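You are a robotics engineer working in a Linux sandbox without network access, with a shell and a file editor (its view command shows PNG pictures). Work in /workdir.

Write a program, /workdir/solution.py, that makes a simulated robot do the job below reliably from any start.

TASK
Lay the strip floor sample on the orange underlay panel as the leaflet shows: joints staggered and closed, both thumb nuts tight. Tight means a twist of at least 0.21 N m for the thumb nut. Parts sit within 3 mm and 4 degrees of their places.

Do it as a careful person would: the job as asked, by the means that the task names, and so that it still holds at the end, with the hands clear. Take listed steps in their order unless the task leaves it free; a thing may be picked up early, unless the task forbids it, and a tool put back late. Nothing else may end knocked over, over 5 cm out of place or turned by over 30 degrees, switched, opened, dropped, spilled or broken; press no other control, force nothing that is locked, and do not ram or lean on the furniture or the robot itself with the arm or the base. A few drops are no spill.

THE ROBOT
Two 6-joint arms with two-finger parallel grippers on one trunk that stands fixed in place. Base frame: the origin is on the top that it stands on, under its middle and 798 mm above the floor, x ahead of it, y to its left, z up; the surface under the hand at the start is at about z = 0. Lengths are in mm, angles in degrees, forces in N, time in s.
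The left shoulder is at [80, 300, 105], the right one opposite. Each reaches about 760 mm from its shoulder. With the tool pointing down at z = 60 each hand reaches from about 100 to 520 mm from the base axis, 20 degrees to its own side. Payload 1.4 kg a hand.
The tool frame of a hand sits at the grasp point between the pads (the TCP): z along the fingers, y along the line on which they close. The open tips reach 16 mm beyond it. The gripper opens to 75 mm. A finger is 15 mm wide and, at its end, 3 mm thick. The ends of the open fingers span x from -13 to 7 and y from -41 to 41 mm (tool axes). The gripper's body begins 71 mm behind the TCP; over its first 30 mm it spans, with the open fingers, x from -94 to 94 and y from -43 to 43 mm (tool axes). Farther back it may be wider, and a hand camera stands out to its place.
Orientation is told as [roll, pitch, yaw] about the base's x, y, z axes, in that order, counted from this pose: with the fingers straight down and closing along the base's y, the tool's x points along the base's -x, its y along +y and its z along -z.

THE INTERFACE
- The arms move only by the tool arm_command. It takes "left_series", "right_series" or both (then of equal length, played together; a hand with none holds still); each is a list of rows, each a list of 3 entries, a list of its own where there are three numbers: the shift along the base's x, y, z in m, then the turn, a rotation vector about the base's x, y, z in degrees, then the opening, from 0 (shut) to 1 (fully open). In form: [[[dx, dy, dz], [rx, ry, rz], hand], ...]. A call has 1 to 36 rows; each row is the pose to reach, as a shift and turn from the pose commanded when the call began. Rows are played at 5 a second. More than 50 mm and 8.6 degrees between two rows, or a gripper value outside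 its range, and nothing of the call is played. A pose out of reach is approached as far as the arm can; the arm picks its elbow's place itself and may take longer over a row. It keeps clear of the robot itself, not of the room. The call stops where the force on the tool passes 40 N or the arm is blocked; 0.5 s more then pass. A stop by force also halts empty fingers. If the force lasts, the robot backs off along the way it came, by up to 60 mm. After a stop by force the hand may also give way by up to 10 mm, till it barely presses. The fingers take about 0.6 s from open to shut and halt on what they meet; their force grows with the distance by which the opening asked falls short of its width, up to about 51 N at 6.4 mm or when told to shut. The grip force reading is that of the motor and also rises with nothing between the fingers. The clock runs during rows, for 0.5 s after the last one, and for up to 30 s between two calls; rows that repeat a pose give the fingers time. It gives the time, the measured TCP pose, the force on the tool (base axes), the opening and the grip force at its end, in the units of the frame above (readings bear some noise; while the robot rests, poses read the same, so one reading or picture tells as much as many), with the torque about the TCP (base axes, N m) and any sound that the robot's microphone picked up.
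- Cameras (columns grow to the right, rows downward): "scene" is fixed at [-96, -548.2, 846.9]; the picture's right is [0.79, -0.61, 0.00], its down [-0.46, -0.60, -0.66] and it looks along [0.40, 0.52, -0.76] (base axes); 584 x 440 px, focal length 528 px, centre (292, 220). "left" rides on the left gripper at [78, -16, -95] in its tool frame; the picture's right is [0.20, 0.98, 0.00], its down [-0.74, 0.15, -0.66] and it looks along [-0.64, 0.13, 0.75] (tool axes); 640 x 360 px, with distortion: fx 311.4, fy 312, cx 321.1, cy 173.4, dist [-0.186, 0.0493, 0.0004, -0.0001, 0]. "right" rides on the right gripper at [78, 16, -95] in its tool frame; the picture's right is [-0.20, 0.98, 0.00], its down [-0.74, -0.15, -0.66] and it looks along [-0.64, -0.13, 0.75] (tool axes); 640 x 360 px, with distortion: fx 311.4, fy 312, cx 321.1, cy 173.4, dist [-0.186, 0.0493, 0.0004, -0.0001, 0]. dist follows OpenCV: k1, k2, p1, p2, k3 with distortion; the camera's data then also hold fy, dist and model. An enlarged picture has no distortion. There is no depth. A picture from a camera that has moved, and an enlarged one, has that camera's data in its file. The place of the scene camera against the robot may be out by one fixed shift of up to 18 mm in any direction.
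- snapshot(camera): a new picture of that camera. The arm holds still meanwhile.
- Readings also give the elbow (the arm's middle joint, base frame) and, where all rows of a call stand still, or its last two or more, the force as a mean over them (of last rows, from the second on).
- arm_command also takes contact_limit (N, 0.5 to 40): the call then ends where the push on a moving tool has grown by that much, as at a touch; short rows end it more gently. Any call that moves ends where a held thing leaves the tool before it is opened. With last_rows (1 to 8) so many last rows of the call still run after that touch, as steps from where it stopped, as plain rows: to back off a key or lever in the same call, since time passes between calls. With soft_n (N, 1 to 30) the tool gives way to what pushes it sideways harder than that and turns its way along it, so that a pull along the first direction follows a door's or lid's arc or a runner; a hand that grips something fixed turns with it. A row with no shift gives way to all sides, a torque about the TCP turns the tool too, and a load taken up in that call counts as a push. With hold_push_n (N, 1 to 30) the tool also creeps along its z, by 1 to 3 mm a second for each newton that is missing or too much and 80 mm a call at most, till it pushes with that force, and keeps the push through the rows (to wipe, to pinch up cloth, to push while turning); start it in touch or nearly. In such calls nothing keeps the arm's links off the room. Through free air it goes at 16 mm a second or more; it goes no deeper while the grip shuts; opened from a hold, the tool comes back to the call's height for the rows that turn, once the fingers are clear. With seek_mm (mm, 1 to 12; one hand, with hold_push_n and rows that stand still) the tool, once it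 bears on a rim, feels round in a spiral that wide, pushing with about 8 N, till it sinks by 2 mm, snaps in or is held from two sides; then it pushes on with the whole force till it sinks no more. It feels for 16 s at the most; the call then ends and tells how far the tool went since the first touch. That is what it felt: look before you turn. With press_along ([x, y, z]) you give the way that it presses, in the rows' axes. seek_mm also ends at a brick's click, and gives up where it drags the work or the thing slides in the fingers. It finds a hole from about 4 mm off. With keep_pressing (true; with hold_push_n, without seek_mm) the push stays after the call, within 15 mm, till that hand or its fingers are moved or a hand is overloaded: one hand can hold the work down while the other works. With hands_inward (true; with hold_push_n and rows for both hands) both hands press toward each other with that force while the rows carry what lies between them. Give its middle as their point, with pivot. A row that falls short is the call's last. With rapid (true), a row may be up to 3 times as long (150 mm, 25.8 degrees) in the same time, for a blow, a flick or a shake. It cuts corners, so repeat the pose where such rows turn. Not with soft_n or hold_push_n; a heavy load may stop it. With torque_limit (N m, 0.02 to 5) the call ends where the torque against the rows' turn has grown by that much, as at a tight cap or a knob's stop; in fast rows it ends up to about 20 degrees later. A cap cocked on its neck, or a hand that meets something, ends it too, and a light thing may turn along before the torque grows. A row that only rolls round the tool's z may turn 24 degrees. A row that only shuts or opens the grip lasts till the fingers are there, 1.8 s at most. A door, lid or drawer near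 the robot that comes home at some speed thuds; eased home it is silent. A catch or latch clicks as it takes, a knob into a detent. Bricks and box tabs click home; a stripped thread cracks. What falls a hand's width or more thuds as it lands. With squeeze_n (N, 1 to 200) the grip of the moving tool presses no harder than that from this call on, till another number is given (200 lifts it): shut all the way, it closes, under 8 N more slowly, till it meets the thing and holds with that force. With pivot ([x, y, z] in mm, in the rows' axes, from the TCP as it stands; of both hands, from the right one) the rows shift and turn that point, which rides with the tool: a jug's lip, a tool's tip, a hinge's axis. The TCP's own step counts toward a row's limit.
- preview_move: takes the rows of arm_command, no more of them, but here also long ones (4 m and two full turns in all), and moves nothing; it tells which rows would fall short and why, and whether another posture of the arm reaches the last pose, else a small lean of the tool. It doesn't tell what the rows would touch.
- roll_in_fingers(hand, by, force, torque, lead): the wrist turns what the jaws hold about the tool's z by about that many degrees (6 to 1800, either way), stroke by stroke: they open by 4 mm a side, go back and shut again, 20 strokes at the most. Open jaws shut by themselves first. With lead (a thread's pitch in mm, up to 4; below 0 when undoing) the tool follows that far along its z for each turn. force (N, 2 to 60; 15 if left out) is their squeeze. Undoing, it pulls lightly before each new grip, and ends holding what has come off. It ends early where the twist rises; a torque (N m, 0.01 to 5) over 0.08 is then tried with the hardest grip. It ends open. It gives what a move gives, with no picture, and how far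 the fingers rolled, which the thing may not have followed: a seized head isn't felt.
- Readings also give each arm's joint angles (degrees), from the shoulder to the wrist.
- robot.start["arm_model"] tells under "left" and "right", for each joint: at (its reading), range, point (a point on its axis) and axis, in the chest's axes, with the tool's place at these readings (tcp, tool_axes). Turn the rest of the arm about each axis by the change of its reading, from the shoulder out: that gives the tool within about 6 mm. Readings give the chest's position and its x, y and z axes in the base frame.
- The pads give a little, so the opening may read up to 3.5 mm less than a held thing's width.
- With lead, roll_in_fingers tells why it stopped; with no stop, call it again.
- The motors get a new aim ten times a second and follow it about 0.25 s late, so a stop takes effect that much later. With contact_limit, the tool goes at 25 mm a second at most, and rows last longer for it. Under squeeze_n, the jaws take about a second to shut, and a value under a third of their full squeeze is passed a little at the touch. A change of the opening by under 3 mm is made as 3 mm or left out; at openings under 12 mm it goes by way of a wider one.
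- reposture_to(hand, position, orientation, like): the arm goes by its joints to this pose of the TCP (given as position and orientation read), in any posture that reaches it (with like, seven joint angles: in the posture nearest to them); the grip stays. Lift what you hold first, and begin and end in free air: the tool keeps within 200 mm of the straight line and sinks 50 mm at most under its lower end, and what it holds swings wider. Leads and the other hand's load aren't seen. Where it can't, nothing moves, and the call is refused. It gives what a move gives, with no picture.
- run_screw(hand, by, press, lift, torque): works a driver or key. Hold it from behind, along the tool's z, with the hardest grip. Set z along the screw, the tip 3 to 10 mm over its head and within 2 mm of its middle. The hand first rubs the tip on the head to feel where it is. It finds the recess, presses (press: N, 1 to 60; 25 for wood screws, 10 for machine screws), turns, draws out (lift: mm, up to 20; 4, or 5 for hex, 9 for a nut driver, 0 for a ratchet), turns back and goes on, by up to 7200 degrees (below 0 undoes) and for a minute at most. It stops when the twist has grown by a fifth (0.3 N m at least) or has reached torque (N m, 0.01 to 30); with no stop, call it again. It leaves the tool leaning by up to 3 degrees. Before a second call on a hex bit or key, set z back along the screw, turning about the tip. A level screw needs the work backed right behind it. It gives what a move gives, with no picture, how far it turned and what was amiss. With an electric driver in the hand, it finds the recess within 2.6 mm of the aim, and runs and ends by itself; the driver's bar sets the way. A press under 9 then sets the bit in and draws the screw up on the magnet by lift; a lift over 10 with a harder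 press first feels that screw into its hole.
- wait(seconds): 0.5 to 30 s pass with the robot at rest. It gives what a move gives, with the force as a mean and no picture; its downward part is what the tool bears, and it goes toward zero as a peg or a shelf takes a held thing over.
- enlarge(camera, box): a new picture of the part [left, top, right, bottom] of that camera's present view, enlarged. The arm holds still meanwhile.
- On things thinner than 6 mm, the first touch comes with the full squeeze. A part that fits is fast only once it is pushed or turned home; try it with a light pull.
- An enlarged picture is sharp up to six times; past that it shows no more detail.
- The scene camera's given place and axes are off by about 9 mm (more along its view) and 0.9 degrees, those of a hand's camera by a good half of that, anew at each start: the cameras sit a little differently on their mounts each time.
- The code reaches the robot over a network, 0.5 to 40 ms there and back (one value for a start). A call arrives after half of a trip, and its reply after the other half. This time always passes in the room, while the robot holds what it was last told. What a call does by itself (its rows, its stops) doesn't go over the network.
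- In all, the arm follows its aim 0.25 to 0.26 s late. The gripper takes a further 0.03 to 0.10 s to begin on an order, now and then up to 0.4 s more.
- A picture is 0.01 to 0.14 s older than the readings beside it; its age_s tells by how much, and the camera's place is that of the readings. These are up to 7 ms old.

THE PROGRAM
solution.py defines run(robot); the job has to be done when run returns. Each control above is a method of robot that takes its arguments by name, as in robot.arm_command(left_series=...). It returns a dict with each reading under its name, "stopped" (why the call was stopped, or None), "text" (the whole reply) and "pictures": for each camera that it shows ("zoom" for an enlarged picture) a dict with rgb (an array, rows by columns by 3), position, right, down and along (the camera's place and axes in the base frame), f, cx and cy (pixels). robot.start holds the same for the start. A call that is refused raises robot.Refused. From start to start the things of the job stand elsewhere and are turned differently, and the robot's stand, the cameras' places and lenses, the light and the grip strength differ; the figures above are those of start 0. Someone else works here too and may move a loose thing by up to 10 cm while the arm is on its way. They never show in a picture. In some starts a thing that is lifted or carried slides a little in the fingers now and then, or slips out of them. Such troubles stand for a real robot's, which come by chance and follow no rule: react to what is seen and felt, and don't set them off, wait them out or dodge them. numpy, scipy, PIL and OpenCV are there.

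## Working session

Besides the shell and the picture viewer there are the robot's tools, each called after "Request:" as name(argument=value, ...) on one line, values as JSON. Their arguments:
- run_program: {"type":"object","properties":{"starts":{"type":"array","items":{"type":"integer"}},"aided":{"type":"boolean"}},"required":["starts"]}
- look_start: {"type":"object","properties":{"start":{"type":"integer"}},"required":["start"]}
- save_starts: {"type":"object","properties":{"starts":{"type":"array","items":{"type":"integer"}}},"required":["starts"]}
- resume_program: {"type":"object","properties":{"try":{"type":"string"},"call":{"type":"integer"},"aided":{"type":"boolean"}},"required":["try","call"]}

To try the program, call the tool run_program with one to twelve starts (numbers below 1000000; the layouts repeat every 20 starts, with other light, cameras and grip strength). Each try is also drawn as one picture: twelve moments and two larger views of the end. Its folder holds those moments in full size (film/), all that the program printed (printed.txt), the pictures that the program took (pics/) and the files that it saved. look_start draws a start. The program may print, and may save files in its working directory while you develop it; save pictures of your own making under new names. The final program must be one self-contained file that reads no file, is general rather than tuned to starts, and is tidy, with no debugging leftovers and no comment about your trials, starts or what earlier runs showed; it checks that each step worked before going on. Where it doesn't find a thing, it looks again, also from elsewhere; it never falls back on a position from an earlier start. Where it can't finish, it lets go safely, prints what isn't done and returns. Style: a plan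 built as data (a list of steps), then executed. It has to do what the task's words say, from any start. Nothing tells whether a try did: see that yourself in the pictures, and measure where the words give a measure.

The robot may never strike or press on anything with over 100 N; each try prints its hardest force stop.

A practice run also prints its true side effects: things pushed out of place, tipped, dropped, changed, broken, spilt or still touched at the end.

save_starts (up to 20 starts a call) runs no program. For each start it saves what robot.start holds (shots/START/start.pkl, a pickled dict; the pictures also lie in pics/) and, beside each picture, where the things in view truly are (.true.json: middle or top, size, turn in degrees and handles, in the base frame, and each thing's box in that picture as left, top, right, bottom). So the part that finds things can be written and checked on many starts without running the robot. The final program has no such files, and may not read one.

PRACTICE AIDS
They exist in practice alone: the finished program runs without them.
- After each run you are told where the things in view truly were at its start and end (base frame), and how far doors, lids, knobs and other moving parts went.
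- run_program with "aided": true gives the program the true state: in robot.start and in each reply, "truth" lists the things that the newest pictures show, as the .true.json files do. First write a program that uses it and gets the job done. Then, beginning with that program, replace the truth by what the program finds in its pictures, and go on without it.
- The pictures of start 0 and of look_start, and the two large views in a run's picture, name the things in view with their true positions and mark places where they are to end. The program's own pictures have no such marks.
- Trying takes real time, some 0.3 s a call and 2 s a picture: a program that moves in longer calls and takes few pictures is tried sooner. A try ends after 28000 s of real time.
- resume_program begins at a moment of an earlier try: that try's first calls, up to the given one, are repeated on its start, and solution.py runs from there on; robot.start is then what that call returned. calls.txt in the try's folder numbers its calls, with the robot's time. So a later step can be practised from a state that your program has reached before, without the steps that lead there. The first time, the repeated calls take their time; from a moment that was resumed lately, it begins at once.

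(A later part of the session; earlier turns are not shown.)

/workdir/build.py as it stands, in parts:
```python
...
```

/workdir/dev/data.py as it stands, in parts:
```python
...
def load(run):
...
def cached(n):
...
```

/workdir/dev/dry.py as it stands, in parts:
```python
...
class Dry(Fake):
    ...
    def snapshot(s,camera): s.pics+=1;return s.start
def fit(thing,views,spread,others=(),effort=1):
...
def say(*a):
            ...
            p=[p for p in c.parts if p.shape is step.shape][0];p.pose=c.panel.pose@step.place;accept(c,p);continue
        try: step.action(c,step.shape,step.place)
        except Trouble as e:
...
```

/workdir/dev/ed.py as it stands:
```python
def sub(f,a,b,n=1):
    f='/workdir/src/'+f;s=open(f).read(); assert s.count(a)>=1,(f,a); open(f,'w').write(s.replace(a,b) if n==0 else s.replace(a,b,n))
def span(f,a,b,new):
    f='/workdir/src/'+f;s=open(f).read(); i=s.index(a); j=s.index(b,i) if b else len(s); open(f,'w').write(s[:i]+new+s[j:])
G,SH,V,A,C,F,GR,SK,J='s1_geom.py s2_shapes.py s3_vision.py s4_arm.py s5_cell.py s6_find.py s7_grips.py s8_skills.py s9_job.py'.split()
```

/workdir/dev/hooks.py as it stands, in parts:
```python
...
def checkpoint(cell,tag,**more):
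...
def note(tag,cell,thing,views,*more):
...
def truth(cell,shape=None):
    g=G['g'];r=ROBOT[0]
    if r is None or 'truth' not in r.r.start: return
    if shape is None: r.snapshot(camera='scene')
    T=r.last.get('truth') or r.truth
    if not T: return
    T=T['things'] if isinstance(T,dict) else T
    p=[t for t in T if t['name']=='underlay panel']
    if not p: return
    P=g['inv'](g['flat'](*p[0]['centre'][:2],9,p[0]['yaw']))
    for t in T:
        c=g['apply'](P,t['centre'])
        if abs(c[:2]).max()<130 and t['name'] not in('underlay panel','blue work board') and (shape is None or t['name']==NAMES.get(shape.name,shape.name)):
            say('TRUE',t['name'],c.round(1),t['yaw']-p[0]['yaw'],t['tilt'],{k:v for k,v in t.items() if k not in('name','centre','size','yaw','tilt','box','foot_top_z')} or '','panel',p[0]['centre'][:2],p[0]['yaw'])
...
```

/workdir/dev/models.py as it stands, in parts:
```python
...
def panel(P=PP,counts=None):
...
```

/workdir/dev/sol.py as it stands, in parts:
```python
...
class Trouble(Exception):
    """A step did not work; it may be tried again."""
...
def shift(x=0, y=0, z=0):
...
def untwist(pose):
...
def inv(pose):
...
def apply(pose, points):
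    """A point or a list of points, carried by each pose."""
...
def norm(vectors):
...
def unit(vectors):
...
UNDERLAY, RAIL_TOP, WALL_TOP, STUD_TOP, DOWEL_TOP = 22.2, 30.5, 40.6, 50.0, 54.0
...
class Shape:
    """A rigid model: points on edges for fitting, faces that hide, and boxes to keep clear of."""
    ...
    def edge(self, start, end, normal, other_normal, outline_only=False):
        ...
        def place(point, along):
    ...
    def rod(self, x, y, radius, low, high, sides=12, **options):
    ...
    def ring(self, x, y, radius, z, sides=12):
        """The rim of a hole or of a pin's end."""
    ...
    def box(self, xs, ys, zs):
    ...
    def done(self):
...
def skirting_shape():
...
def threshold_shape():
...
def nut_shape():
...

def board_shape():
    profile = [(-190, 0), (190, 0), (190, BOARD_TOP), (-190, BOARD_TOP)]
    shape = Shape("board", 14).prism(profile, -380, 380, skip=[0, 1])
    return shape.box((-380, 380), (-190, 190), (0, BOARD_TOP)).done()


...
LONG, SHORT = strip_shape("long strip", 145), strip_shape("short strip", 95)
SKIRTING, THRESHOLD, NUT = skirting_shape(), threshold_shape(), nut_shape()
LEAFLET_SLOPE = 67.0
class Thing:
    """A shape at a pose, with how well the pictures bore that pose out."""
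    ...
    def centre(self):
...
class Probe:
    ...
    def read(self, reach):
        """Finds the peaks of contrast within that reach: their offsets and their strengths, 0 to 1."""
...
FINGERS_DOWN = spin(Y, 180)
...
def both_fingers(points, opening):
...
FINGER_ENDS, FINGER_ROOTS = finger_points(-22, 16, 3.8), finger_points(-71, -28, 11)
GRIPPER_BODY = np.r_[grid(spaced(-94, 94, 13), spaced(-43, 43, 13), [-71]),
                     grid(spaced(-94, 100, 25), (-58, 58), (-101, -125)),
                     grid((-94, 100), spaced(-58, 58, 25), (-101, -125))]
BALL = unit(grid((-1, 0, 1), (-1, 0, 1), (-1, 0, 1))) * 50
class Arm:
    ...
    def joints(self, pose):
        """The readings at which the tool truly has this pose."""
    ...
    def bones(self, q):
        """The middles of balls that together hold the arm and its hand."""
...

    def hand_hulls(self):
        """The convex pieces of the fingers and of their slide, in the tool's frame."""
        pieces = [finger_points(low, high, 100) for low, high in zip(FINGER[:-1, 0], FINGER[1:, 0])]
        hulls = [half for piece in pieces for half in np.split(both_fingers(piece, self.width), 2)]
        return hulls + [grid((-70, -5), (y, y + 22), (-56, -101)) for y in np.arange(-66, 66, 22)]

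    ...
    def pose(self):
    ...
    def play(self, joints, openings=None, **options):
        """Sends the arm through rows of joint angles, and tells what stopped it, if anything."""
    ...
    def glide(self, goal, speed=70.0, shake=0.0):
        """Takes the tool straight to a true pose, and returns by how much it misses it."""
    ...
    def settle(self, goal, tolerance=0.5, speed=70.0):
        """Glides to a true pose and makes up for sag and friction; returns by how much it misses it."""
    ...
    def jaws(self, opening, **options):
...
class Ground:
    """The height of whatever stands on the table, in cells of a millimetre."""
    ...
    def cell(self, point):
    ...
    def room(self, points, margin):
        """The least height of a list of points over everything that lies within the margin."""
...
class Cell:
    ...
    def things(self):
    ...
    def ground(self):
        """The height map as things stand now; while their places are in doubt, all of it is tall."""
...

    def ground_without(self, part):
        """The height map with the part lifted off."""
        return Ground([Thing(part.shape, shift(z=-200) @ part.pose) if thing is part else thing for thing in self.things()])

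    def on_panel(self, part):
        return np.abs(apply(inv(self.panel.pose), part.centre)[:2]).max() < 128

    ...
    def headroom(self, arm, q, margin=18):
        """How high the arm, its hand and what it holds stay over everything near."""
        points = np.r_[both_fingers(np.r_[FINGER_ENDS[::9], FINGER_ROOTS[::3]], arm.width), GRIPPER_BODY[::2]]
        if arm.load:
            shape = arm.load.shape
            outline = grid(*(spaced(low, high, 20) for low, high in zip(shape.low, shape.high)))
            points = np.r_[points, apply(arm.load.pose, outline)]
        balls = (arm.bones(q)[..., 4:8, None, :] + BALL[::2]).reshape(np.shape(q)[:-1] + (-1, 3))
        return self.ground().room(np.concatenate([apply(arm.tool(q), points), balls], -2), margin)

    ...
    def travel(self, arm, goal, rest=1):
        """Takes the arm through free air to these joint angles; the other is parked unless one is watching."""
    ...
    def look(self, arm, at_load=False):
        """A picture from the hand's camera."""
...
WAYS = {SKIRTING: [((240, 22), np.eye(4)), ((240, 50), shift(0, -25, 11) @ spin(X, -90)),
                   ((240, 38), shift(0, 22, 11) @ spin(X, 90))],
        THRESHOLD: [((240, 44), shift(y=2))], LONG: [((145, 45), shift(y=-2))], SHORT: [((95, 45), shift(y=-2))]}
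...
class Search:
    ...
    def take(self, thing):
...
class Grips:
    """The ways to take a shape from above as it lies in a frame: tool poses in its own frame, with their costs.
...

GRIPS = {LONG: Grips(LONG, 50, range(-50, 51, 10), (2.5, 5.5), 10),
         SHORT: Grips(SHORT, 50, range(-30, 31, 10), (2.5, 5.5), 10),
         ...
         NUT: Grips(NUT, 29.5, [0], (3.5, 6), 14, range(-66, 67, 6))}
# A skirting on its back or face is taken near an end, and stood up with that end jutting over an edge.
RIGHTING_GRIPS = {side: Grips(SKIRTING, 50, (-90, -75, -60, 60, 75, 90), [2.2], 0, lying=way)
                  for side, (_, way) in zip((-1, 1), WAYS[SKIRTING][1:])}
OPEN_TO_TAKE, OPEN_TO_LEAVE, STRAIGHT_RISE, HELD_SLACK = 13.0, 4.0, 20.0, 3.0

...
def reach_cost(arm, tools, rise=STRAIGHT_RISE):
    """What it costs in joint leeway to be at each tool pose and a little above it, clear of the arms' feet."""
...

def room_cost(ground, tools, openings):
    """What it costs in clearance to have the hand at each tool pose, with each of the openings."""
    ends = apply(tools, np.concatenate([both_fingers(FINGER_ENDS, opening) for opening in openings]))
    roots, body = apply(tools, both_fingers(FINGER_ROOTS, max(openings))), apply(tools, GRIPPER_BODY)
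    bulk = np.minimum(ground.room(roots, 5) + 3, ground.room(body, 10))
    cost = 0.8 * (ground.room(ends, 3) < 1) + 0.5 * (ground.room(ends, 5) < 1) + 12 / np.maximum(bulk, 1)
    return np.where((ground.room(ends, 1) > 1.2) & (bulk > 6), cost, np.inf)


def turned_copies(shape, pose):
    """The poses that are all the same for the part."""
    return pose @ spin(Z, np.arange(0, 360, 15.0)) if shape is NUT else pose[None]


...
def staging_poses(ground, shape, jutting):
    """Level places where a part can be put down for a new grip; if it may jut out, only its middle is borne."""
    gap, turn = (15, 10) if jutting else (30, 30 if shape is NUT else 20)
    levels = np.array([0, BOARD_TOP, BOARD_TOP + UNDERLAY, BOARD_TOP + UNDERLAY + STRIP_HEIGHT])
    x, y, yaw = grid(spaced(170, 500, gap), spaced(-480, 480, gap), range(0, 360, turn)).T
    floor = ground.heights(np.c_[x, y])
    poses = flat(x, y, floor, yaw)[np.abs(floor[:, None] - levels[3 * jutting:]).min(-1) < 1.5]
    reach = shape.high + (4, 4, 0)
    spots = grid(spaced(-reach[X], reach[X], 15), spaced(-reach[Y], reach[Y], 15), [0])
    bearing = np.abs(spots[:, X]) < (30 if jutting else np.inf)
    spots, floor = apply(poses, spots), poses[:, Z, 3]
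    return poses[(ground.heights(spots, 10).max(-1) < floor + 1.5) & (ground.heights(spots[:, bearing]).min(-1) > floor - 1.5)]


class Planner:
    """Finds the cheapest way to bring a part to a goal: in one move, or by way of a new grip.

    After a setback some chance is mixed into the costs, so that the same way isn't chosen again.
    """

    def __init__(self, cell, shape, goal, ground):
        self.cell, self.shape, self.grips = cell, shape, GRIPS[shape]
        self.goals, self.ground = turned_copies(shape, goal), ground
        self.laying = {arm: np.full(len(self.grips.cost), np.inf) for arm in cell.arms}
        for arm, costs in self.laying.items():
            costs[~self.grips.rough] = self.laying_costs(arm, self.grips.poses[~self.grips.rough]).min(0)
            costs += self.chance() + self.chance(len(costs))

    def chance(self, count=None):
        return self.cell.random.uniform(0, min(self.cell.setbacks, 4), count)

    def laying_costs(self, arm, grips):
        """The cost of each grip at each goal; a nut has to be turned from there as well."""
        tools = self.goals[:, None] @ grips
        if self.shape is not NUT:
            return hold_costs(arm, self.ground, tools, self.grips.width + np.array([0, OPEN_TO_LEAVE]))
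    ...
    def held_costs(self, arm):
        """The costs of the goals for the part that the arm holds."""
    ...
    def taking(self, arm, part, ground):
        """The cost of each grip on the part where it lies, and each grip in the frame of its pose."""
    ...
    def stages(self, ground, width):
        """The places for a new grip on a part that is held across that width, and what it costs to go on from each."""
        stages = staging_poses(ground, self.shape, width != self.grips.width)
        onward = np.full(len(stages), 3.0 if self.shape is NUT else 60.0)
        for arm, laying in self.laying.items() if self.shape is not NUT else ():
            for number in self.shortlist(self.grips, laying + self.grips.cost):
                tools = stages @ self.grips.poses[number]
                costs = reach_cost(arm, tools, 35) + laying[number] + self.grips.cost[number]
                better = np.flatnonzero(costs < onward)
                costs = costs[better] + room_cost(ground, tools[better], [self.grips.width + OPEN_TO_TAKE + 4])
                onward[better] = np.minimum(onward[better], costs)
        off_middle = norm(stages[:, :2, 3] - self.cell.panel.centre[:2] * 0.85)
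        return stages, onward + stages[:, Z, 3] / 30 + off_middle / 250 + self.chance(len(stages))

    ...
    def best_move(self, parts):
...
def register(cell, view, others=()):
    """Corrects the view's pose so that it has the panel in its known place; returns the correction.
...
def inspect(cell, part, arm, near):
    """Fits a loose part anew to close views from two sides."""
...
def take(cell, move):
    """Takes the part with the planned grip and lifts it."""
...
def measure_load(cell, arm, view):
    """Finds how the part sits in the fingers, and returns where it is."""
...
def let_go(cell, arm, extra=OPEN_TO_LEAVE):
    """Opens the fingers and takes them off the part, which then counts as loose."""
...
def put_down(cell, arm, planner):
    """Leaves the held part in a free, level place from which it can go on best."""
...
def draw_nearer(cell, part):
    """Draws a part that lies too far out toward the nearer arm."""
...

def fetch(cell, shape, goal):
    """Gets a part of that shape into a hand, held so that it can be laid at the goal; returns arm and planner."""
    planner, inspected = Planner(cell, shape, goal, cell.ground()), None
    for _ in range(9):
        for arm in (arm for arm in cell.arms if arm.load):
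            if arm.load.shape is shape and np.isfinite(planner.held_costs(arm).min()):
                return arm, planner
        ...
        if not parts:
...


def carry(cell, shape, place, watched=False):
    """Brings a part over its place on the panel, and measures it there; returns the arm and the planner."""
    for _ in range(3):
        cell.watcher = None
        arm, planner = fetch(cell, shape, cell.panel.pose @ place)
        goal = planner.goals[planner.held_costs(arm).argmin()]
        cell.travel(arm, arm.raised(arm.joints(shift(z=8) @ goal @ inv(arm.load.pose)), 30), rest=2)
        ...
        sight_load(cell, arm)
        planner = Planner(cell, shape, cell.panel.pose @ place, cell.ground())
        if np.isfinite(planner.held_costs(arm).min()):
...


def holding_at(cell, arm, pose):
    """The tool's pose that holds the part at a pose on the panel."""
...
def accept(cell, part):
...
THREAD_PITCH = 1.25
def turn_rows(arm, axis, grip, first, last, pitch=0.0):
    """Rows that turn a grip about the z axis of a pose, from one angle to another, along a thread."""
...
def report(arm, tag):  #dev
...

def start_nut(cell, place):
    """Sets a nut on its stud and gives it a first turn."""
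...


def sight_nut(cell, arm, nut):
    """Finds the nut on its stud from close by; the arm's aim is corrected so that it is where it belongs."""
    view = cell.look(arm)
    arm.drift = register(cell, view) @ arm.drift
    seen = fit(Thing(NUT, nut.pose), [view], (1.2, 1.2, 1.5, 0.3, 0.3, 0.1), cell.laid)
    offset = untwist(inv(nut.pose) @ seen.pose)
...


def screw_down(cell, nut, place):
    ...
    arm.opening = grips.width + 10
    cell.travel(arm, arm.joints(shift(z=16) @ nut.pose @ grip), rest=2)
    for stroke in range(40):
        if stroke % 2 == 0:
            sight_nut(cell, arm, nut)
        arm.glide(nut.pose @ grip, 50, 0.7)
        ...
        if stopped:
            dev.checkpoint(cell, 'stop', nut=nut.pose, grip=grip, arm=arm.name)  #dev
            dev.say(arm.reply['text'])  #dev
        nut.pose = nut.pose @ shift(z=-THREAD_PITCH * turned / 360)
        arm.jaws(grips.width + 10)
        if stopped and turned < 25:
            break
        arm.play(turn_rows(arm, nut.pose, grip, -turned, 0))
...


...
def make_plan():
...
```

View /tmp/m.png

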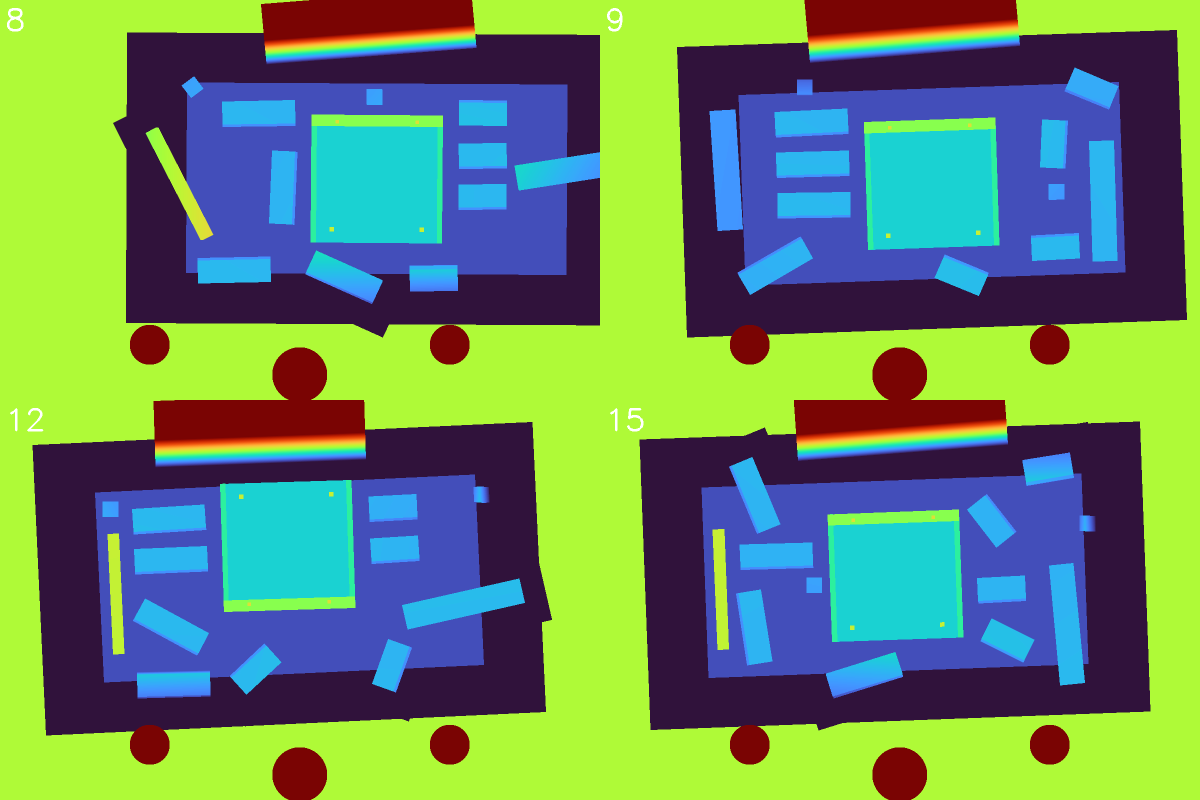

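```bash
cd /workdir/dev && export OMP_NUM_THREADS=1 OPENBLAS_NUM_THREADS=1 && cat >> q6.py <<'E'
a=c.arms[0];costs,poses=P.taking(a,p,g)
for k in np.flatnonzero(np.isfinite(costs))[::3]:
    T=shift(z=3)@S[0]@poses[k];T=T[np.isfinite(reach_cost(a,T,35))]
    e=g.room(apply(T,np.r_[both_fingers(FINGER_ENDS,50),both_fingers(FINGER_ENDS,63)]),1);r=g.room(apply(T,both_fingers(FINGER_ROOTS,63)),5);b=g.room(apply(T,GRIPPER_BODY),10)
    print(untwist(poses[k])[:3],poses[k][:3,2],len(T),(e>1.2).sum(),(r>3).sum(),(b>6).sum(),r.max().round(1),b.max().round(1),((e>1.2)&(r>3)&(b>6)).sum())
E
python3 q6.py | tail -18
```

```text
right 0 144 0
[-93.15  -8.66  25.  ] [ 0.41  0.91 -0.  ] 603 25 37 52 12.6 10.2 7
[-90.05  -7.84  25.  ] [ 0.1   0.99 -0.  ] 782 37 16 17 12.6 10.2 3
[-86.94  -7.89  25.  ] [-0.21  0.98 -0.  ] 911 45 5 4 12.6 10.2 0
[-84.13  -7.56  25.  ] [-0.5   0.87 -0.  ] 979 51 0 0 -27.6 -15.0 0
[-76.1   -8.31  25.  ] [ 0.21  0.98 -0.  ] 761 6 14 16 12.6 10.2 1
[-72.96  -7.63  25.  ] [-0.1   0.99 -0.  ] 889 11 0 3 -8.4 10.2 0
[-70.02  -7.85  25.  ] [-0.41  0.91 -0.  ] 943 0 0 0 -27.6 -15.0 0
[-62.14  -8.58  25.  ] [ 0.31  0.95 -0.  ] 733 0 14 27 12.6 10.2 0
[-59.   -7.2  25. ] [ 0.  1. -0.] 876 0 0 7 -8.4 10.2 0
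[-55.96  -7.96  25.  ] [-0.31  0.95 -0.  ] 910 0 0 0 -22.9 -12.0 0
[55.87 -8.56 25.  ] [ 0.5   0.87 -0.  ] 945 3 0 1 -9.6 10.2 0
[58.9  -8.31 25.  ] [ 0.21  0.98 -0.  ] 896 17 7 0 12.6 3.0 0
[62.04 -7.63 25.  ] [-0.1   0.99 -0.  ] 767 18 9 1 12.6 10.2 1
[70.87 -8.56 25.  ] [ 0.5   0.87 -0.  ] 953 52 11 0 12.6 -12.0 0
[73.9  -8.31 25.  ] [ 0.21  0.98 -0.  ] 877 59 29 0 12.6 3.0 0
[77.04 -7.63 25.  ] [-0.1   0.99 -0.  ] 735 52 25 2 12.6 10.2 2
[86.85 -8.66 25.  ] [ 0.41  0.91 -0.  ] 922 102 43 0 12.6 -12.0 0
```

```bash
cd /workdir/dev && export OMP_NUM_THREADS=1 OPENBLAS_NUM_THREADS=1 && python3 - <<'E'
from ed import *
sub(GR,"(30 if jutting else np.inf)","(20 if jutting else np.inf)")
E
cd .. && python3 build.py lib && cd dev && cat > q7.py <<'E'
from data import *
for n in (9,12,0):
    c=cached(n);c.sure=True
    for st in make_plan()[:8]:
        p=[p for p in c.parts if p.shape is st.shape][0];p.pose=c.panel.pose@st.place;accept(c,p)
    p=[p for p in c.parts if p.shape is SKIRTING][0]
    P=Planner(c,SKIRTING,c.panel.pose@make_plan()[8].place,c.ground());g=c.ground_without(p);S=P.stages(g,50)
    a=c.arms[0]
    for off in (-105,-90,-75,75,90,105):
      row=[]
      for pitch in range(-36,37,12):
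        G=Grips(SKIRTING,50,[off],[2.2],0,[pitch],WAYS[SKIRTING][1][1])
        for k in G.poses:
            T=shift(z=3)@S[0]@k;ok=np.isfinite(reach_cost(a,T,35));r=room_cost(g,T[ok],[50,63])+S[1][ok]
            row.append((round(-k[0,2]*np.sign(off),1),int(np.sign(k[0,0]*off)),int((r<30).sum())))
      print(n,off,'cam out',[r[2] for r in sorted(row) if r[1]>0],'cam in',[r[2] for r in sorted(row) if r[1]<0])
E
python3 q7.py
```

```text
9 -105 cam out [0, 0, 5, 8, 14, 28] cam in [0, 6, 18, 34, 57, 89]
9 -90 cam out [0, 0, 1, 2, 6, 16] cam in [0, 0, 11, 23, 45, 67]
9 -75 cam out [0, 0, 0, 0, 2, 6] cam in [0, 0, 2, 11, 25, 46]
9 75 cam out [0, 0, 0, 0, 0, 0] cam in [0, 0, 0, 5, 8, 22]
9 90 cam out [0, 0, 0, 0, 1, 8] cam in [0, 0, 0, 8, 21, 37]
9 105 cam out [0, 0, 0, 2, 9, 17] cam in [0, 0, 0, 11, 41, 48]
12 -105 cam out [0, 3, 9, 17, 20, 18] cam in [0, 5, 24, 46, 54, 54]
12 -90 cam out [0, 0, 6, 12, 14, 15] cam in [0, 0, 16, 34, 42, 45]
12 -75 cam out [0, 0, 1, 8, 9, 11] cam in [0, 0, 9, 23, 27, 35]
12 75 cam out [0, 0, 0, 0, 0, 4] cam in [0, 0, 0, 2, 10, 22]
12 90 cam out [0, 0, 0, 0, 1, 9] cam in [0, 0, 0, 5, 18, 33]
12 105 cam out [0, 0, 0, 0, 1, 11] cam in [0, 0, 1, 9, 20, 34]
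0 -105 cam out [0, 0, 0, 1, 0, 1] cam in [0, 1, 15, 32, 39, 41]
0 -90 cam out [0, 0, 0, 0, 1, 0] cam in [0, 0, 6, 19, 31, 26]
0 -75 cam out [0, 0, 0, 0, 0, 0] cam in [0, 0, 0, 7, 18, 21]
0 75 cam out [0, 0, 0, 0, 0, 0] cam in [0, 0, 0, 0, 3, 3]
0 90 cam out [0, 0, 0, 0, 0, 0] cam in [0, 0, 0, 4, 10, 9]
0 105 cam out [0, 0, 0, 1, 2, 1] cam in [0, 0, 0, 9, 17, 15]
```

```bash
cd /workdir/dev && export OMP_NUM_THREADS=1 OPENBLAS_NUM_THREADS=1 && python3 - <<'E'
from ed import *
span(GR,'# A skirting on its back or face','OPEN_TO_TAKE, OPEN','')
sub(GR,'''GRIPS = {LONG:''','''def righting_grips(lying, depths):
    """Grips near an end of a skirting on its back or face, to stand it up with that end jutting over an edge."""
    grips = Grips(SKIRTING, 50, (-90, -75, 75, 90), depths, 0, lying=lying)
    inward = -np.sign(grips.poses[:, X, 3])
    grips.cost += 5 * (grips.poses[:, X, X] * inward < 0) + 15 * np.maximum(0.4 - grips.poses[:, X, Z] * inward, 0)
    return grips


RIGHTING_GRIPS = {-1: righting_grips(WAYS[SKIRTING][1][1], [2.2]), 1: righting_grips(WAYS[SKIRTING][2][1], (4, 11.5))}
GRIPS = {LONG:''')
sub(GR,'''    After a setback some chance is mixed into the costs, so that the same way isn't chosen again.
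    """

    def __init__(self, cell, shape, goal, ground):
        self.cell, self.shape, self.grips = cell, shape, GRIPS[shape]
        self.goals, self.ground = turned_copies(shape, goal), ground
        self.laying = {arm: np.full(len(self.grips.cost), np.inf) for arm in cell.arms}
        for arm, costs in self.laying.items():
            costs[~self.grips.rough] = self.laying_costs(arm, self.grips.poses[~self.grips.rough]).min(0)
            costs += self.chance() + self.chance(len(costs))
''','''    With no goal the part is to be put beside the panel. After a setback some chance is mixed into
    the costs, so that the same way isn't chosen again.
    """

    def __init__(self, cell, shape, goal=None, ground=None):
        self.cell, self.shape, self.grips, self.ground = cell, shape, GRIPS[shape], ground or cell.ground()
        self.goals = None if goal is None else turned_copies(shape, goal)
        self.laying = {arm: np.full(len(self.grips.cost), np.inf) for arm in cell.arms}
        for arm, costs in self.laying.items() if goal is not None else ():
            costs[~self.grips.rough] = self.laying_costs(arm, self.grips.poses[~self.grips.rough]).min(0)
            costs += self.chance() + self.chance(len(costs))
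''')
sub(GR,'''        off_middle = norm(''','''        if self.goals is None and width == self.grips.width:
            onward = np.where(norm(stages[:, :2, 3] - self.cell.panel.centre[:2]) > 200 + self.shape.radius, 3.0, np.inf)
        off_middle = norm(''')
span(SK,'def fetch(','def carry(','''def pick_up(cell, planner, parts):
    """Chooses one of the parts, looks closely at it and takes it; returns the move."""
    inspected = []
    while True:
        move = planner.best_move(inspected[-1:] or parts)
        if move.arm is None and inspected and len(parts) > 1:
            move = planner.best_move(parts)
        dev.say('move', planner.shape.name, move.arm and move.arm.name, round(move.cost, 1), move.staged, move.arm and untwist(move.grip @ inv(FINGERS_DOWN)))  #dev
        if move.arm is None:
            draw_nearer(cell, move.part)
        if move.part in inspected:
            take(cell, move)
            return move
        inspect(cell, move.part, move.arm, move.arm.joints(move.part.pose @ move.grip))
        inspected.append(move.part)


def set_aside(cell, part):
    planner = Planner(cell, part.shape)
    put_down(cell, pick_up(cell, planner, [part]).arm, planner)


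def fetch(cell, shape, goal):
    """Gets a part of that shape into a hand, held so that it can be laid at the goal; returns arm and planner."""
    planner = Planner(cell, shape, goal)
    for _ in range(6):
        for arm in (arm for arm in cell.arms if arm.load):
            if arm.load.shape is shape and np.isfinite(planner.held_costs(arm).min()):
                return arm, planner
            put_down(cell, arm, planner if arm.load.shape is shape else Planner(cell, arm.load.shape))
        parts = [part for part in cell.parts if part.shape is shape]
        if not parts:
            raise Trouble("no %s is to be found" % shape.name)
        move = pick_up(cell, planner, [part for part in parts if cell.on_panel(part)] or parts)
        if move.staged:
            put_down(cell, move.arm, planner)
    raise Trouble("the %s can't be brought to its place" % shape.name)


def make_room(cell, shape, place):
    """Sets aside what lies on the panel, and what could no longer be taken once the part is in its place."""
    for part in [part for part in cell.parts if part.shape is not shape]:
        planner, coming = Planner(cell, part.shape), Thing(shape, cell.panel.pose @ place)
        barred = False
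        if shape is SKIRTING and norm(part.centre - coming.centre) < 250:
            now, then = (min(planner.taking(arm, part, cell.ground_without(part, more))[0].min() for arm in cell.arms)
                         for more in ([], [coming]))
            barred = then > now + 6
        if barred or cell.on_panel(part):
            set_aside(cell, part)


''')
sub(SK,"planner = Planner(cell, shape, cell.panel.pose @ place, cell.ground())","planner = Planner(cell, shape, cell.panel.pose @ place)")
span(C,'    def ground_without(','    def on_panel(','''    def ground_without(self, part, more=()):
        """The height map with the part lifted off, and with more things."""
        sunk = Thing(part.shape, shift(z=-200) @ part.pose)
        return Ground([sunk if thing is part else thing for thing in self.things()] + list(more))

''')
sub(J,'''            cell.watcher = None
            return step.action''','''            cell.watcher = None
            make_room(cell, step.shape, step.place)
            return step.action''')
sub(J,"cell.travel(arm, arm.joints(shift(z=16) @ nut.pose @ grip), rest=2)","cell.travel(arm, arm.joints(shift(z=10) @ nut.pose @ grip), rest=2)")
s=open('dry.py').read()
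s=s.replace("try: step.action(c,step.shape,step.place)","try: c.watcher=None;make_room(c,step.shape,step.place);step.action(c,step.shape,step.place)")
open('dry.py','w').write(s)
E
cd .. && python3 build.py lib && cd dev && (python3 dry.py 3 12 -r > /tmp/d1.txt 2>&1 & python3 dry.py 8 9 14 -s8 -r > /tmp/d2.txt 2>&1; wait; cat /tmp/d1.txt /tmp/d2.txt)
```

```text
layout 3
   move skirting left 11.4 True
   move skirting left 11.4 True
   strokes right 225.0
   strokes left 225.0
   calls 376 pics 96 t 1105 cpu 21
layout 12
   move short strip right 12.6 True
   move short strip right 12.6 True
   move short strip right 17.3 True
   move short strip right 17.3 True
   move skirting left 10.8 True
   move skirting left 10.8 True
   move threshold bar right 14.2 True
   move threshold bar right 14.2 True
   strokes right 105.0
   strokes left 105.0
   calls 552 pics 122 t 1359 cpu 27
layout 8
   move thumb nut right 13.8 True
   move thumb nut right 13.8 True
   move skirting left 12.1 True
   move skirting left 12.1 True
   strokes left 225.0
   strokes right 225.0
   calls 223 pics 52 t 766 cpu 9
layout 9
   move skirting left 29.9 True
   move skirting left 29.9 True
   strokes right 225.0
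   strokes right 225.0
   calls 209 pics 48 t 731 cpu 7
layout 14
   move skirting left 22.3 True
   move skirting left 22.3 True
      q [-87.  55.  93. -55.  68.  88.] [ 249. -201.   75.] room3 -28.0 gap 23.0 [(75, -877, -28), (90, -864, -13), (105, -851, 2)]
      q [55. -8. 88. 62.  0. 88.] [225. 624. 276.] room3 187.0 gap 453.0 [(276, 187, 187), (291, 202, 202), (306, 217, 217), (326, 237, 237), (351, 262, 262), (381, 291, 291), (416, 324, 324)]
   FAIL skirting the left arm can't get out of the way
   move threshold bar right 13.0 True
      q [-87.  55.  93. -55.  68.  88.] [ 249. -201.   75.] room3 -28.0 gap 23.0 [(75, -877, -28), (90, -864, -13), (105, -851, 2)]
      q [55. -8. 88. 62.  0. 88.] [225. 624. 276.] room3 187.0 gap 453.0 [(276, 187, 187), (291, 202, 202), (306, 217, 217), (326, 237, 237), (351, 262, 262), (381, 291, 291), (416, 324, 324)]
   FAIL threshold bar the left arm can't get out of the way
      q [-87.  55.  93. -55.  68.  88.] [ 249. -201.   75.] room3 -28.0 gap 23.0 [(75, -877, -28), (90, -864, -13), (105, -851, 2)]
      q [55. -8. 88. 62.  0. 88.] [225. 624. 276.] room3 187.0 gap 453.0 [(276, 187, 187), (291, 202, 202), (306, 217, 217), (326, 237, 237), (351, 262, 262), (381, 291, 291), (416, 324, 324)]
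   FAIL left thumb nut the left arm can't get out of the way
      q [-87.  55.  93. -55.  68.  88.] [ 249. -201.   75.] room3 -28.0 gap 23.0 [(75, -877, -28), (90, -864, -13), (105, -851, 2)]
      q [ -1.  57.  40.  75. -19. -81.] [576. 198.  63.] room3 34.0 gap 488.0 [(63, 34, 34), (78, 49, 49), (93, 62, 62), (113, 82, 82), (138, 105, 105), (168, 133, 133), (203, 166, 166)]
      q [-87.  55.  93. -55.  68.  88.] [ 249. -201.   75.] room3 -28.0 gap 23.0 [(75, -877, -28), (90, -864, -13), (105, -851, 2)]
      q [  4.  50.  54.  61. -23. -91.] [598. 234.  71.] room3 38.0 gap 493.0 [(71, 33, 38), (86, 48, 53), (101, 63, 68), (121, 83, 88), (146, 104, 112), (176, 133, 140), (211, 164, 171)]
      q [-87.  55.  93. -55.  68.  88.] [ 249. -201.   75.] room3 -28.0 gap 23.0 [(75, -877, -28), (90, -864, -13), (105, -851, 2)]
      q [ -5.  38.  73.  35.  -4. -56.] [600. 202.  77.] room3 37.0 gap 476.0 [(77, 28, 37), (92, 43, 52), (107, 58, 67), (127, 78, 87), (152, 103, 112), (182, 133, 142), (217, 167, 176)]
      q [-87.  55.  93. -55.  68.  88.] [ 249. -201.   75.] room3 -28.0 gap 23.0 [(75, -877, -28), (90, -864, -13), (105, -851, 2)]
      q [  6.  63.  36.  77. -40. -88.] [588. 213.  70.] room3 42.0 gap 497.0 [(70, 42, 42), (85, 57, 57), (100, 71, 71), (120, 89, 89), (145, 112, 112), (175, 137, 139), (210, 163, 172)]
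      q [-87.  55.  93. -55.  68.  88.] [ 249. -201.   75.] room3 -28.0 gap 23.0 [(75, -877, -28), (90, -864, -13), (105, -851, 2)]
      q [  9.  54.  53.  64. -43. -73.] [576. 234.  75.] room3 39.0 gap 499.0 [(75, 39, 39), (90, 54, 54), (105, 69, 69), (125, 89, 89), (150, 114, 114), (180, 142, 142), (215, 173, 173)]
      q [-87.  55.  93. -55.  68.  88.] [ 249. -201.   75.] room3 -28.0 gap 23.0 [(75, -877, -28), (90, -864, -13), (105, -851, 2)]
      q [  9.  55.  53.  62. -40. -86.] [589. 240.  67.] room3 36.0 gap 499.0 [(67, 36, 36), (82, 51, 51), (97, 66, 66), (117, 86, 86), (142, 111, 111), (172, 138, 138), (207, 171, 171)]
      q [-87.  55.  93. -55.  68.  88.] [ 249. -201.   75.] room3 -28.0 gap 23.0 [(75, -877, -28), (90, -864, -13), (105, -851, 2)]
      q [  2.  37.  74.  43. -20. -81.] [580. 218.  84.] room3 46.0 gap 489.0 [(84, 46, 46), (99, 61, 61), (114, 76, 76), (134, 96, 96), (159, 121, 121), (189, 151, 151), (224, 184, 184)]
      q [-87.  55.  93. -55.  68.  88.] [ 249. -201.   75.] room3 -28.0 gap 23.0 [(75, -877, -28), (90, -864, -13), (105, -851, 2)]
      q [  5.  35.  87.  28. -35. -78.] [564. 211.  73.] room3 31.0 gap 491.0 [(73, 31, 31), (88, 46, 46), (103, 61, 61), (123, 81, 81), (148, 106, 106), (178, 136, 136), (213, 171, 171)]
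   FAIL right thumb nut the left camera can't get a view
   calls 11 pics 4 t 124 cpu 5
```

```bash
cd /workdir/dev && export OMP_NUM_THREADS=1 OPENBLAS_NUM_THREADS=1 && python3 - <<'E'
from ed import *
span(GR,'def room_cost(','def turned_copies(','''def room_cost(arm, ground, tools, openings):
    """What it costs in clearance to have the hand at each tool pose, with each of the openings."""
    ends = apply(tools, np.concatenate([both_fingers(FINGER_ENDS, opening) for opening in openings]))
    roots, body = apply(tools, both_fingers(FINGER_ROOTS, max(openings))), apply(tools, GRIPPER_BODY)
    bulk = np.minimum(ground.room(roots, 5) + 3, ground.room(body, 10))
    cost = 0.8 * (ground.room(ends, 3) < 1) + 0.5 * (ground.room(ends, 5) < 1) + 12 / np.maximum(bulk, 1)
    free = (ground.room(ends, 1) > 1.2) & (bulk > 6)
    free[free] = ground.room(arm.limbs(arm.joints(tools[free])), 18) > 6
    return np.where(free, cost, np.inf)


''')
sub(GR,"room_cost(ground,","room_cost(arm, ground,",0)
sub(GR,'''            cost = cost[near] + room_cost(arm, ground, starts[near], [opening]) * 2 + room_cost(arm, ground, ends[near], [opening])
''','''            cost = (cost[near] + 2 * room_cost(arm, ground, starts[near], [opening])
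                    + room_cost(arm, ground, ends[near], [opening]))
''')
sub(A,'''    def hand_hulls(self):''','''    def limbs(self, q):
        """Points round the arm from its elbow to its hand."""
        points = self.bones(q)[..., 3:8, None, :] + BALL[::2]
        return points.reshape(np.shape(q)[:-1] + (points.shape[-3] * points.shape[-2], 3))

    def hand_hulls(self):''')
sub(C,'''        balls = (arm.bones(q)[..., 4:8, None, :] + BALL[::2]).reshape(np.shape(q)[:-1] + (-1, 3))
''','')
sub(C,"points), balls], -2)","points), arm.limbs(q)], -2)")
E
cd .. && python3 build.py lib && cd dev && (python3 dry.py 0 1 2 3 4 5 6 7 > /tmp/d1.txt 2>&1 & python3 dry.py 8 9 10 11 12 13 14 15 > /tmp/d2.txt 2>&1; wait; cat /tmp/d1.txt /tmp/d2.txt | grep -v -E "strokes|move (short|long)" | uniq); grep -n CHECKPOINT ../runs/015_start125/log.txt | tail -4;  tail -5 ../runs/015_start125/calls.txt
```

```text
layout 0
   move thumb nut left 22.1 True
   calls 373 pics 96 t 1114 cpu 23
layout 1
   calls 377 pics 96 t 1121 cpu 23
layout 2
   move skirting left 16.8 True
   calls 377 pics 96 t 1121 cpu 23
layout 3
   move skirting left 11.4 True
   calls 376 pics 96 t 1105 cpu 23
layout 4
   calls 429 pics 104 t 1192 cpu 24
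layout 5
   calls 378 pics 96 t 1110 cpu 23
layout 6
   move skirting left 13.3 True
   calls 400 pics 104 t 1170 cpu 26
layout 7
   calls 390 pics 100 t 1149 cpu 27
layout 8
   move thumb nut right 13.8 True
   move skirting left 12.1 True
   calls 404 pics 104 t 1178 cpu 27
layout 9
   move skirting left 29.9 True
   calls 389 pics 100 t 1155 cpu 26
layout 10
   move threshold bar right 12.8 True
   move thumb nut left 18.6 True
   calls 391 pics 100 t 1146 cpu 24
layout 11
   move threshold bar right 11.5 True
   calls 373 pics 96 t 1111 cpu 23
layout 12
   move skirting left 10.8 True
   move threshold bar right 14.2 True
   calls 552 pics 122 t 1359 cpu 29
layout 13
   move thumb nut left 21.8 True
   calls 382 pics 100 t 1113 cpu 25
layout 14
   move skirting left 26.1 True
   move threshold bar right 13.0 True
   calls 388 pics 100 t 1160 cpu 27
layout 15
   FAIL row 4, left strip the short strip had to be drawn nearer
   move threshold bar right 14.2 True
   calls 395 pics 102 t 1153 cpu 27
347:CHECKPOINT call 416 row 4, left strip t 733.1
392:CHECKPOINT call 490 row 4, right strip t 868.2
435:CHECKPOINT call 558 skirting t 984.2
478:CHECKPOINT call 601 threshold bar t 1061.2
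766 1341.5 s arm_command
767 1344.1 s arm_command
768 1346.6 s arm_command
769 1346.7 s snapshot
770 1346.7 s snapshot
```

```bash
cd /workdir/dev && export OMP_NUM_THREADS=1 OPENBLAS_NUM_THREADS=1 && python3 - <<'E'
from ed import *
sub(SH,'''def board_shape():''','''def stud_shape():
    """The end of a stud that stands out of the threshold bar, with its frame on top."""
    shape = Shape("stud", 2).rod(0, 0, 4, -9.5, -1.3, 16, ends=(False, False)).ring(0, 0, 2.9, 0)
    return shape.ring(0, 0, 4.75, -9.8, 16).box((-4, 4), (-4, 4), (-10, 0)).done()


def board_shape():''')
sub(SH,"SKIRTING, THRESHOLD, NUT = skirting_shape(), threshold_shape(), nut_shape()","SKIRTING, THRESHOLD, NUT, STUD = skirting_shape(), threshold_shape(), nut_shape(), stud_shape()")
span(J,'def start_nut(','def sight_nut(','''def sight_stud(cell, arm, top):
    """Finds the held nut and the stud in one picture, and corrects the arm's aim by the stud."""
    view = cell.look(arm, True)
    measure_load(cell, arm, view)
    nut = Thing(NUT, arm.pose @ arm.load.pose)
    try:  #dev
        import copy  #dev
        dev.say('registered', untwist(inv(cell.panel.pose @ top) @ register(cell, copy.copy(view), [nut]) @ cell.panel.pose @ top))  #dev
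    except Trouble as e: dev.say(e)  #dev
    stud = fit(Thing(STUD, cell.panel.pose @ top), [view], (2, 2, 0.5, 0.1, 0.1, 0.1), [nut])
    dev.note('stud', cell, stud, [view], untwist(inv(cell.panel.pose @ top) @ stud.pose))  #dev
    if stud.score < 0.45:
        raise Trouble("the stud isn't where it was")
    arm.drift = shift(*(cell.panel.pose @ top - stud.pose)[:3, 3]) @ arm.drift


def start_nut(cell, place):
    """Sets a nut on its stud and gives it a first turn."""
    top = shift(*place[:2, 3], STUD_TOP)
    arm, planner = fetch(cell, NUT, cell.panel.pose @ top)
    costs = planner.held_costs(arm)
    top, angle = inv(cell.panel.pose) @ planner.goals[costs.argmin()], 600 / costs.min()
    tool = holding_at(cell, arm, top)
    aside = shift(*unit(-tool[:2, X]) * 20, 14) @ tool
    cell.travel(arm, arm.joints(aside), rest=2)
    sight_stud(cell, arm, top)
    dev.truth(cell, NUT)  #dev
    arm.glide(holding_at(cell, arm, shift(z=12) @ top))
    arm.settle(holding_at(cell, arm, shift(z=2.5) @ top), 0.4)
    dev.truth(cell, NUT)  #dev
    arm.glide(holding_at(cell, arm, shift(z=-3.5) @ top), 10, 0.7)
    report(arm, 'pressed')  #dev
    measure_load(cell, arm, cell.look(arm, True))
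    dev.say('on stud at', untwist(inv(cell.panel.pose @ top) @ arm.pose @ arm.load.pose))  #dev
    dev.truth(cell, NUT)  #dev
    axis = cell.panel.pose @ top
    arm.play(turn_rows(arm, axis, shift(z=-3) @ inv(arm.load.pose), 0, -angle, THREAD_PITCH), torque_limit=0.3)
    report(arm, 'first turn')  #dev
    dev.say(arm.reply['text'])  #dev
    dev.say('turned at', untwist(inv(cell.panel.pose @ top) @ arm.pose @ arm.load.pose))  #dev
    dev.truth(cell, NUT)  #dev
    here = arm.pose
    arm.glide(here, 20, 0.7)
    report(arm, 'relaxed')  #dev
    arm.glide(shift(z=3) @ here, 20, 0.7)
    report(arm, 'pulled')  #dev
    arm.glide(here, 20, 0.7)
    nut = let_go(cell, arm, 9)
    nut.pose = cell.panel.pose @ shift(z=-1.5) @ top
    return nut


''')
sub(J,'''    arm.drift = register(cell, view) @ arm.drift
    seen = fit(Thing(NUT, nut.pose), [view], (1.2, 1.2, 1.5, 0.3, 0.3, 0.1), cell.laid)''','''    seen = fit(Thing(NUT, nut.pose), [view], (1.2, 1.2, 1.5, 0.3, 0.3, 0.1), cell.laid)''')
sub(J,"        if stroke % 2 == 0:\n","        if stroke % 3 == 0:\n")
sub(J,"            dev.checkpoint(cell, 'stop', nut=nut.pose, grip=grip, arm=arm.name)  #dev\n","")
sub(J,"        arm.jaws(grips.width + 10)\n        if stopped and","        arm.jaws(grips.width + 10)\n        report(arm, 'opened')  #dev\n        if stopped and")
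s=open('hooks.py').read()
s=s.replace("    if shape is None: r.snapshot(camera='scene')\n","    if shape is None or not r.last.get('pictures'): r.snapshot(camera='scene' if shape is None else min(cell.arms,key=lambda a:g['norm'](a.pose[:3,3]-cell.panel.centre)).name)\n")
open('hooks.py','w').write(s)
E
cd .. && python3 build.py && cd dev && python3 dry.py 5 -s9
```

```text
layout 5
   strokes right 225.0
   strokes right 225.0
   calls 184 pics 30 t 674 cpu 4
```

Request:
resume_program(try="015_start125", call=601, aided=true)

```text
start 125: the program ran to its end; ended at 1815 s after 360 calls; force stops 0; side effects: none; picture: runs/018_start125/film.png
truly, at the start (base frame, mm): underlay panel middle [330.0, -132.0, 36.0], turned -89.0 degrees; long floor strip middle [161.0, 72.0, 18.0], turned 156.0 degrees; short floor strip middle [179.0, -340.0, 18.0], turned 118.0 degrees; short floor strip middle [299.0, -343.0, 18.0], turned -88.0 degrees; long floor strip middle [292.0, 104.0, 18.0], turned -90.0 degrees; long floor strip middle [374.0, 105.0, 18.0], turned -89.0 degrees; short floor strip middle [381.0, -342.0, 18.0], turned -88.0 degrees; short floor strip middle [462.0, -341.0, 18.0], turned -89.0 degrees; long floor strip middle [521.0, 214.0, 17.0], turned -4.0 degrees; skirting board middle [310.0, 217.0, 34.0], turned 1.0 degrees; threshold bar middle [342.0, -526.0, 17.0], turned -71.0 degrees; thumb nut middle [524.0, 152.0, 12.0], turned 2.0 degrees; thumb nut middle [496.0, -500.0, 16.0], turned 95.0 degrees; blue work board middle [331.0, -132.0, 5.0], turned -89.0 degrees; strip floor leaflet middle [674.0, -157.0, 133.0], turned -84.0 degrees
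truly, at the end (base frame, mm): underlay panel middle [374.0, -88.0, 36.0], turned -92.0 degrees; long floor strip middle [408.0, -136.0, 41.0], turned -92.0 degrees; short floor strip middle [362.0, -158.0, 41.0], turned -92.0 degrees; short floor strip middle [452.0, -163.0, 41.0], turned -92.0 degrees; long floor strip middle [457.0, -43.0, 41.0], turned -92.0 degrees; long floor strip middle [367.0, -39.0, 41.0], turned -92.0 degrees; short floor strip middle [322.0, -12.0, 41.0], turned -92.0 degrees; short floor strip middle [413.0, -16.0, 41.0], turned -92.0 degrees; long floor strip middle [318.0, -132.0, 41.0], turned -92.0 degrees; skirting board middle [485.0, -92.0, 75.0], turned -92.0 degrees; threshold bar middle [282.0, -84.0, 63.0], turned -92.0 degrees; thumb nut middle [525.0, 152.0, 11.0], turned 2.0 degrees; thumb nut middle [496.0, -500.0, 16.0], turned 95.0 degrees; spirit level middle [630.0, -715.0, 26.0], turned 0.0 degrees
threshold bar: the threshold bar doesn't lie as it should
threshold bar: the threshold bar isn't where it was
threshold bar: no threshold bar is to be found
threshold bar: no threshold bar is to be found
threshold bar: no threshold bar is to be found
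threshold bar: no threshold bar is to be found
threshold bar: no grip reaches the threshold bar
threshold bar: no grip reaches the threshold bar
Stopped: too many setbacks. Not done: threshold bar; left thumb nut; right thumb nut.
cpu 114.3
```

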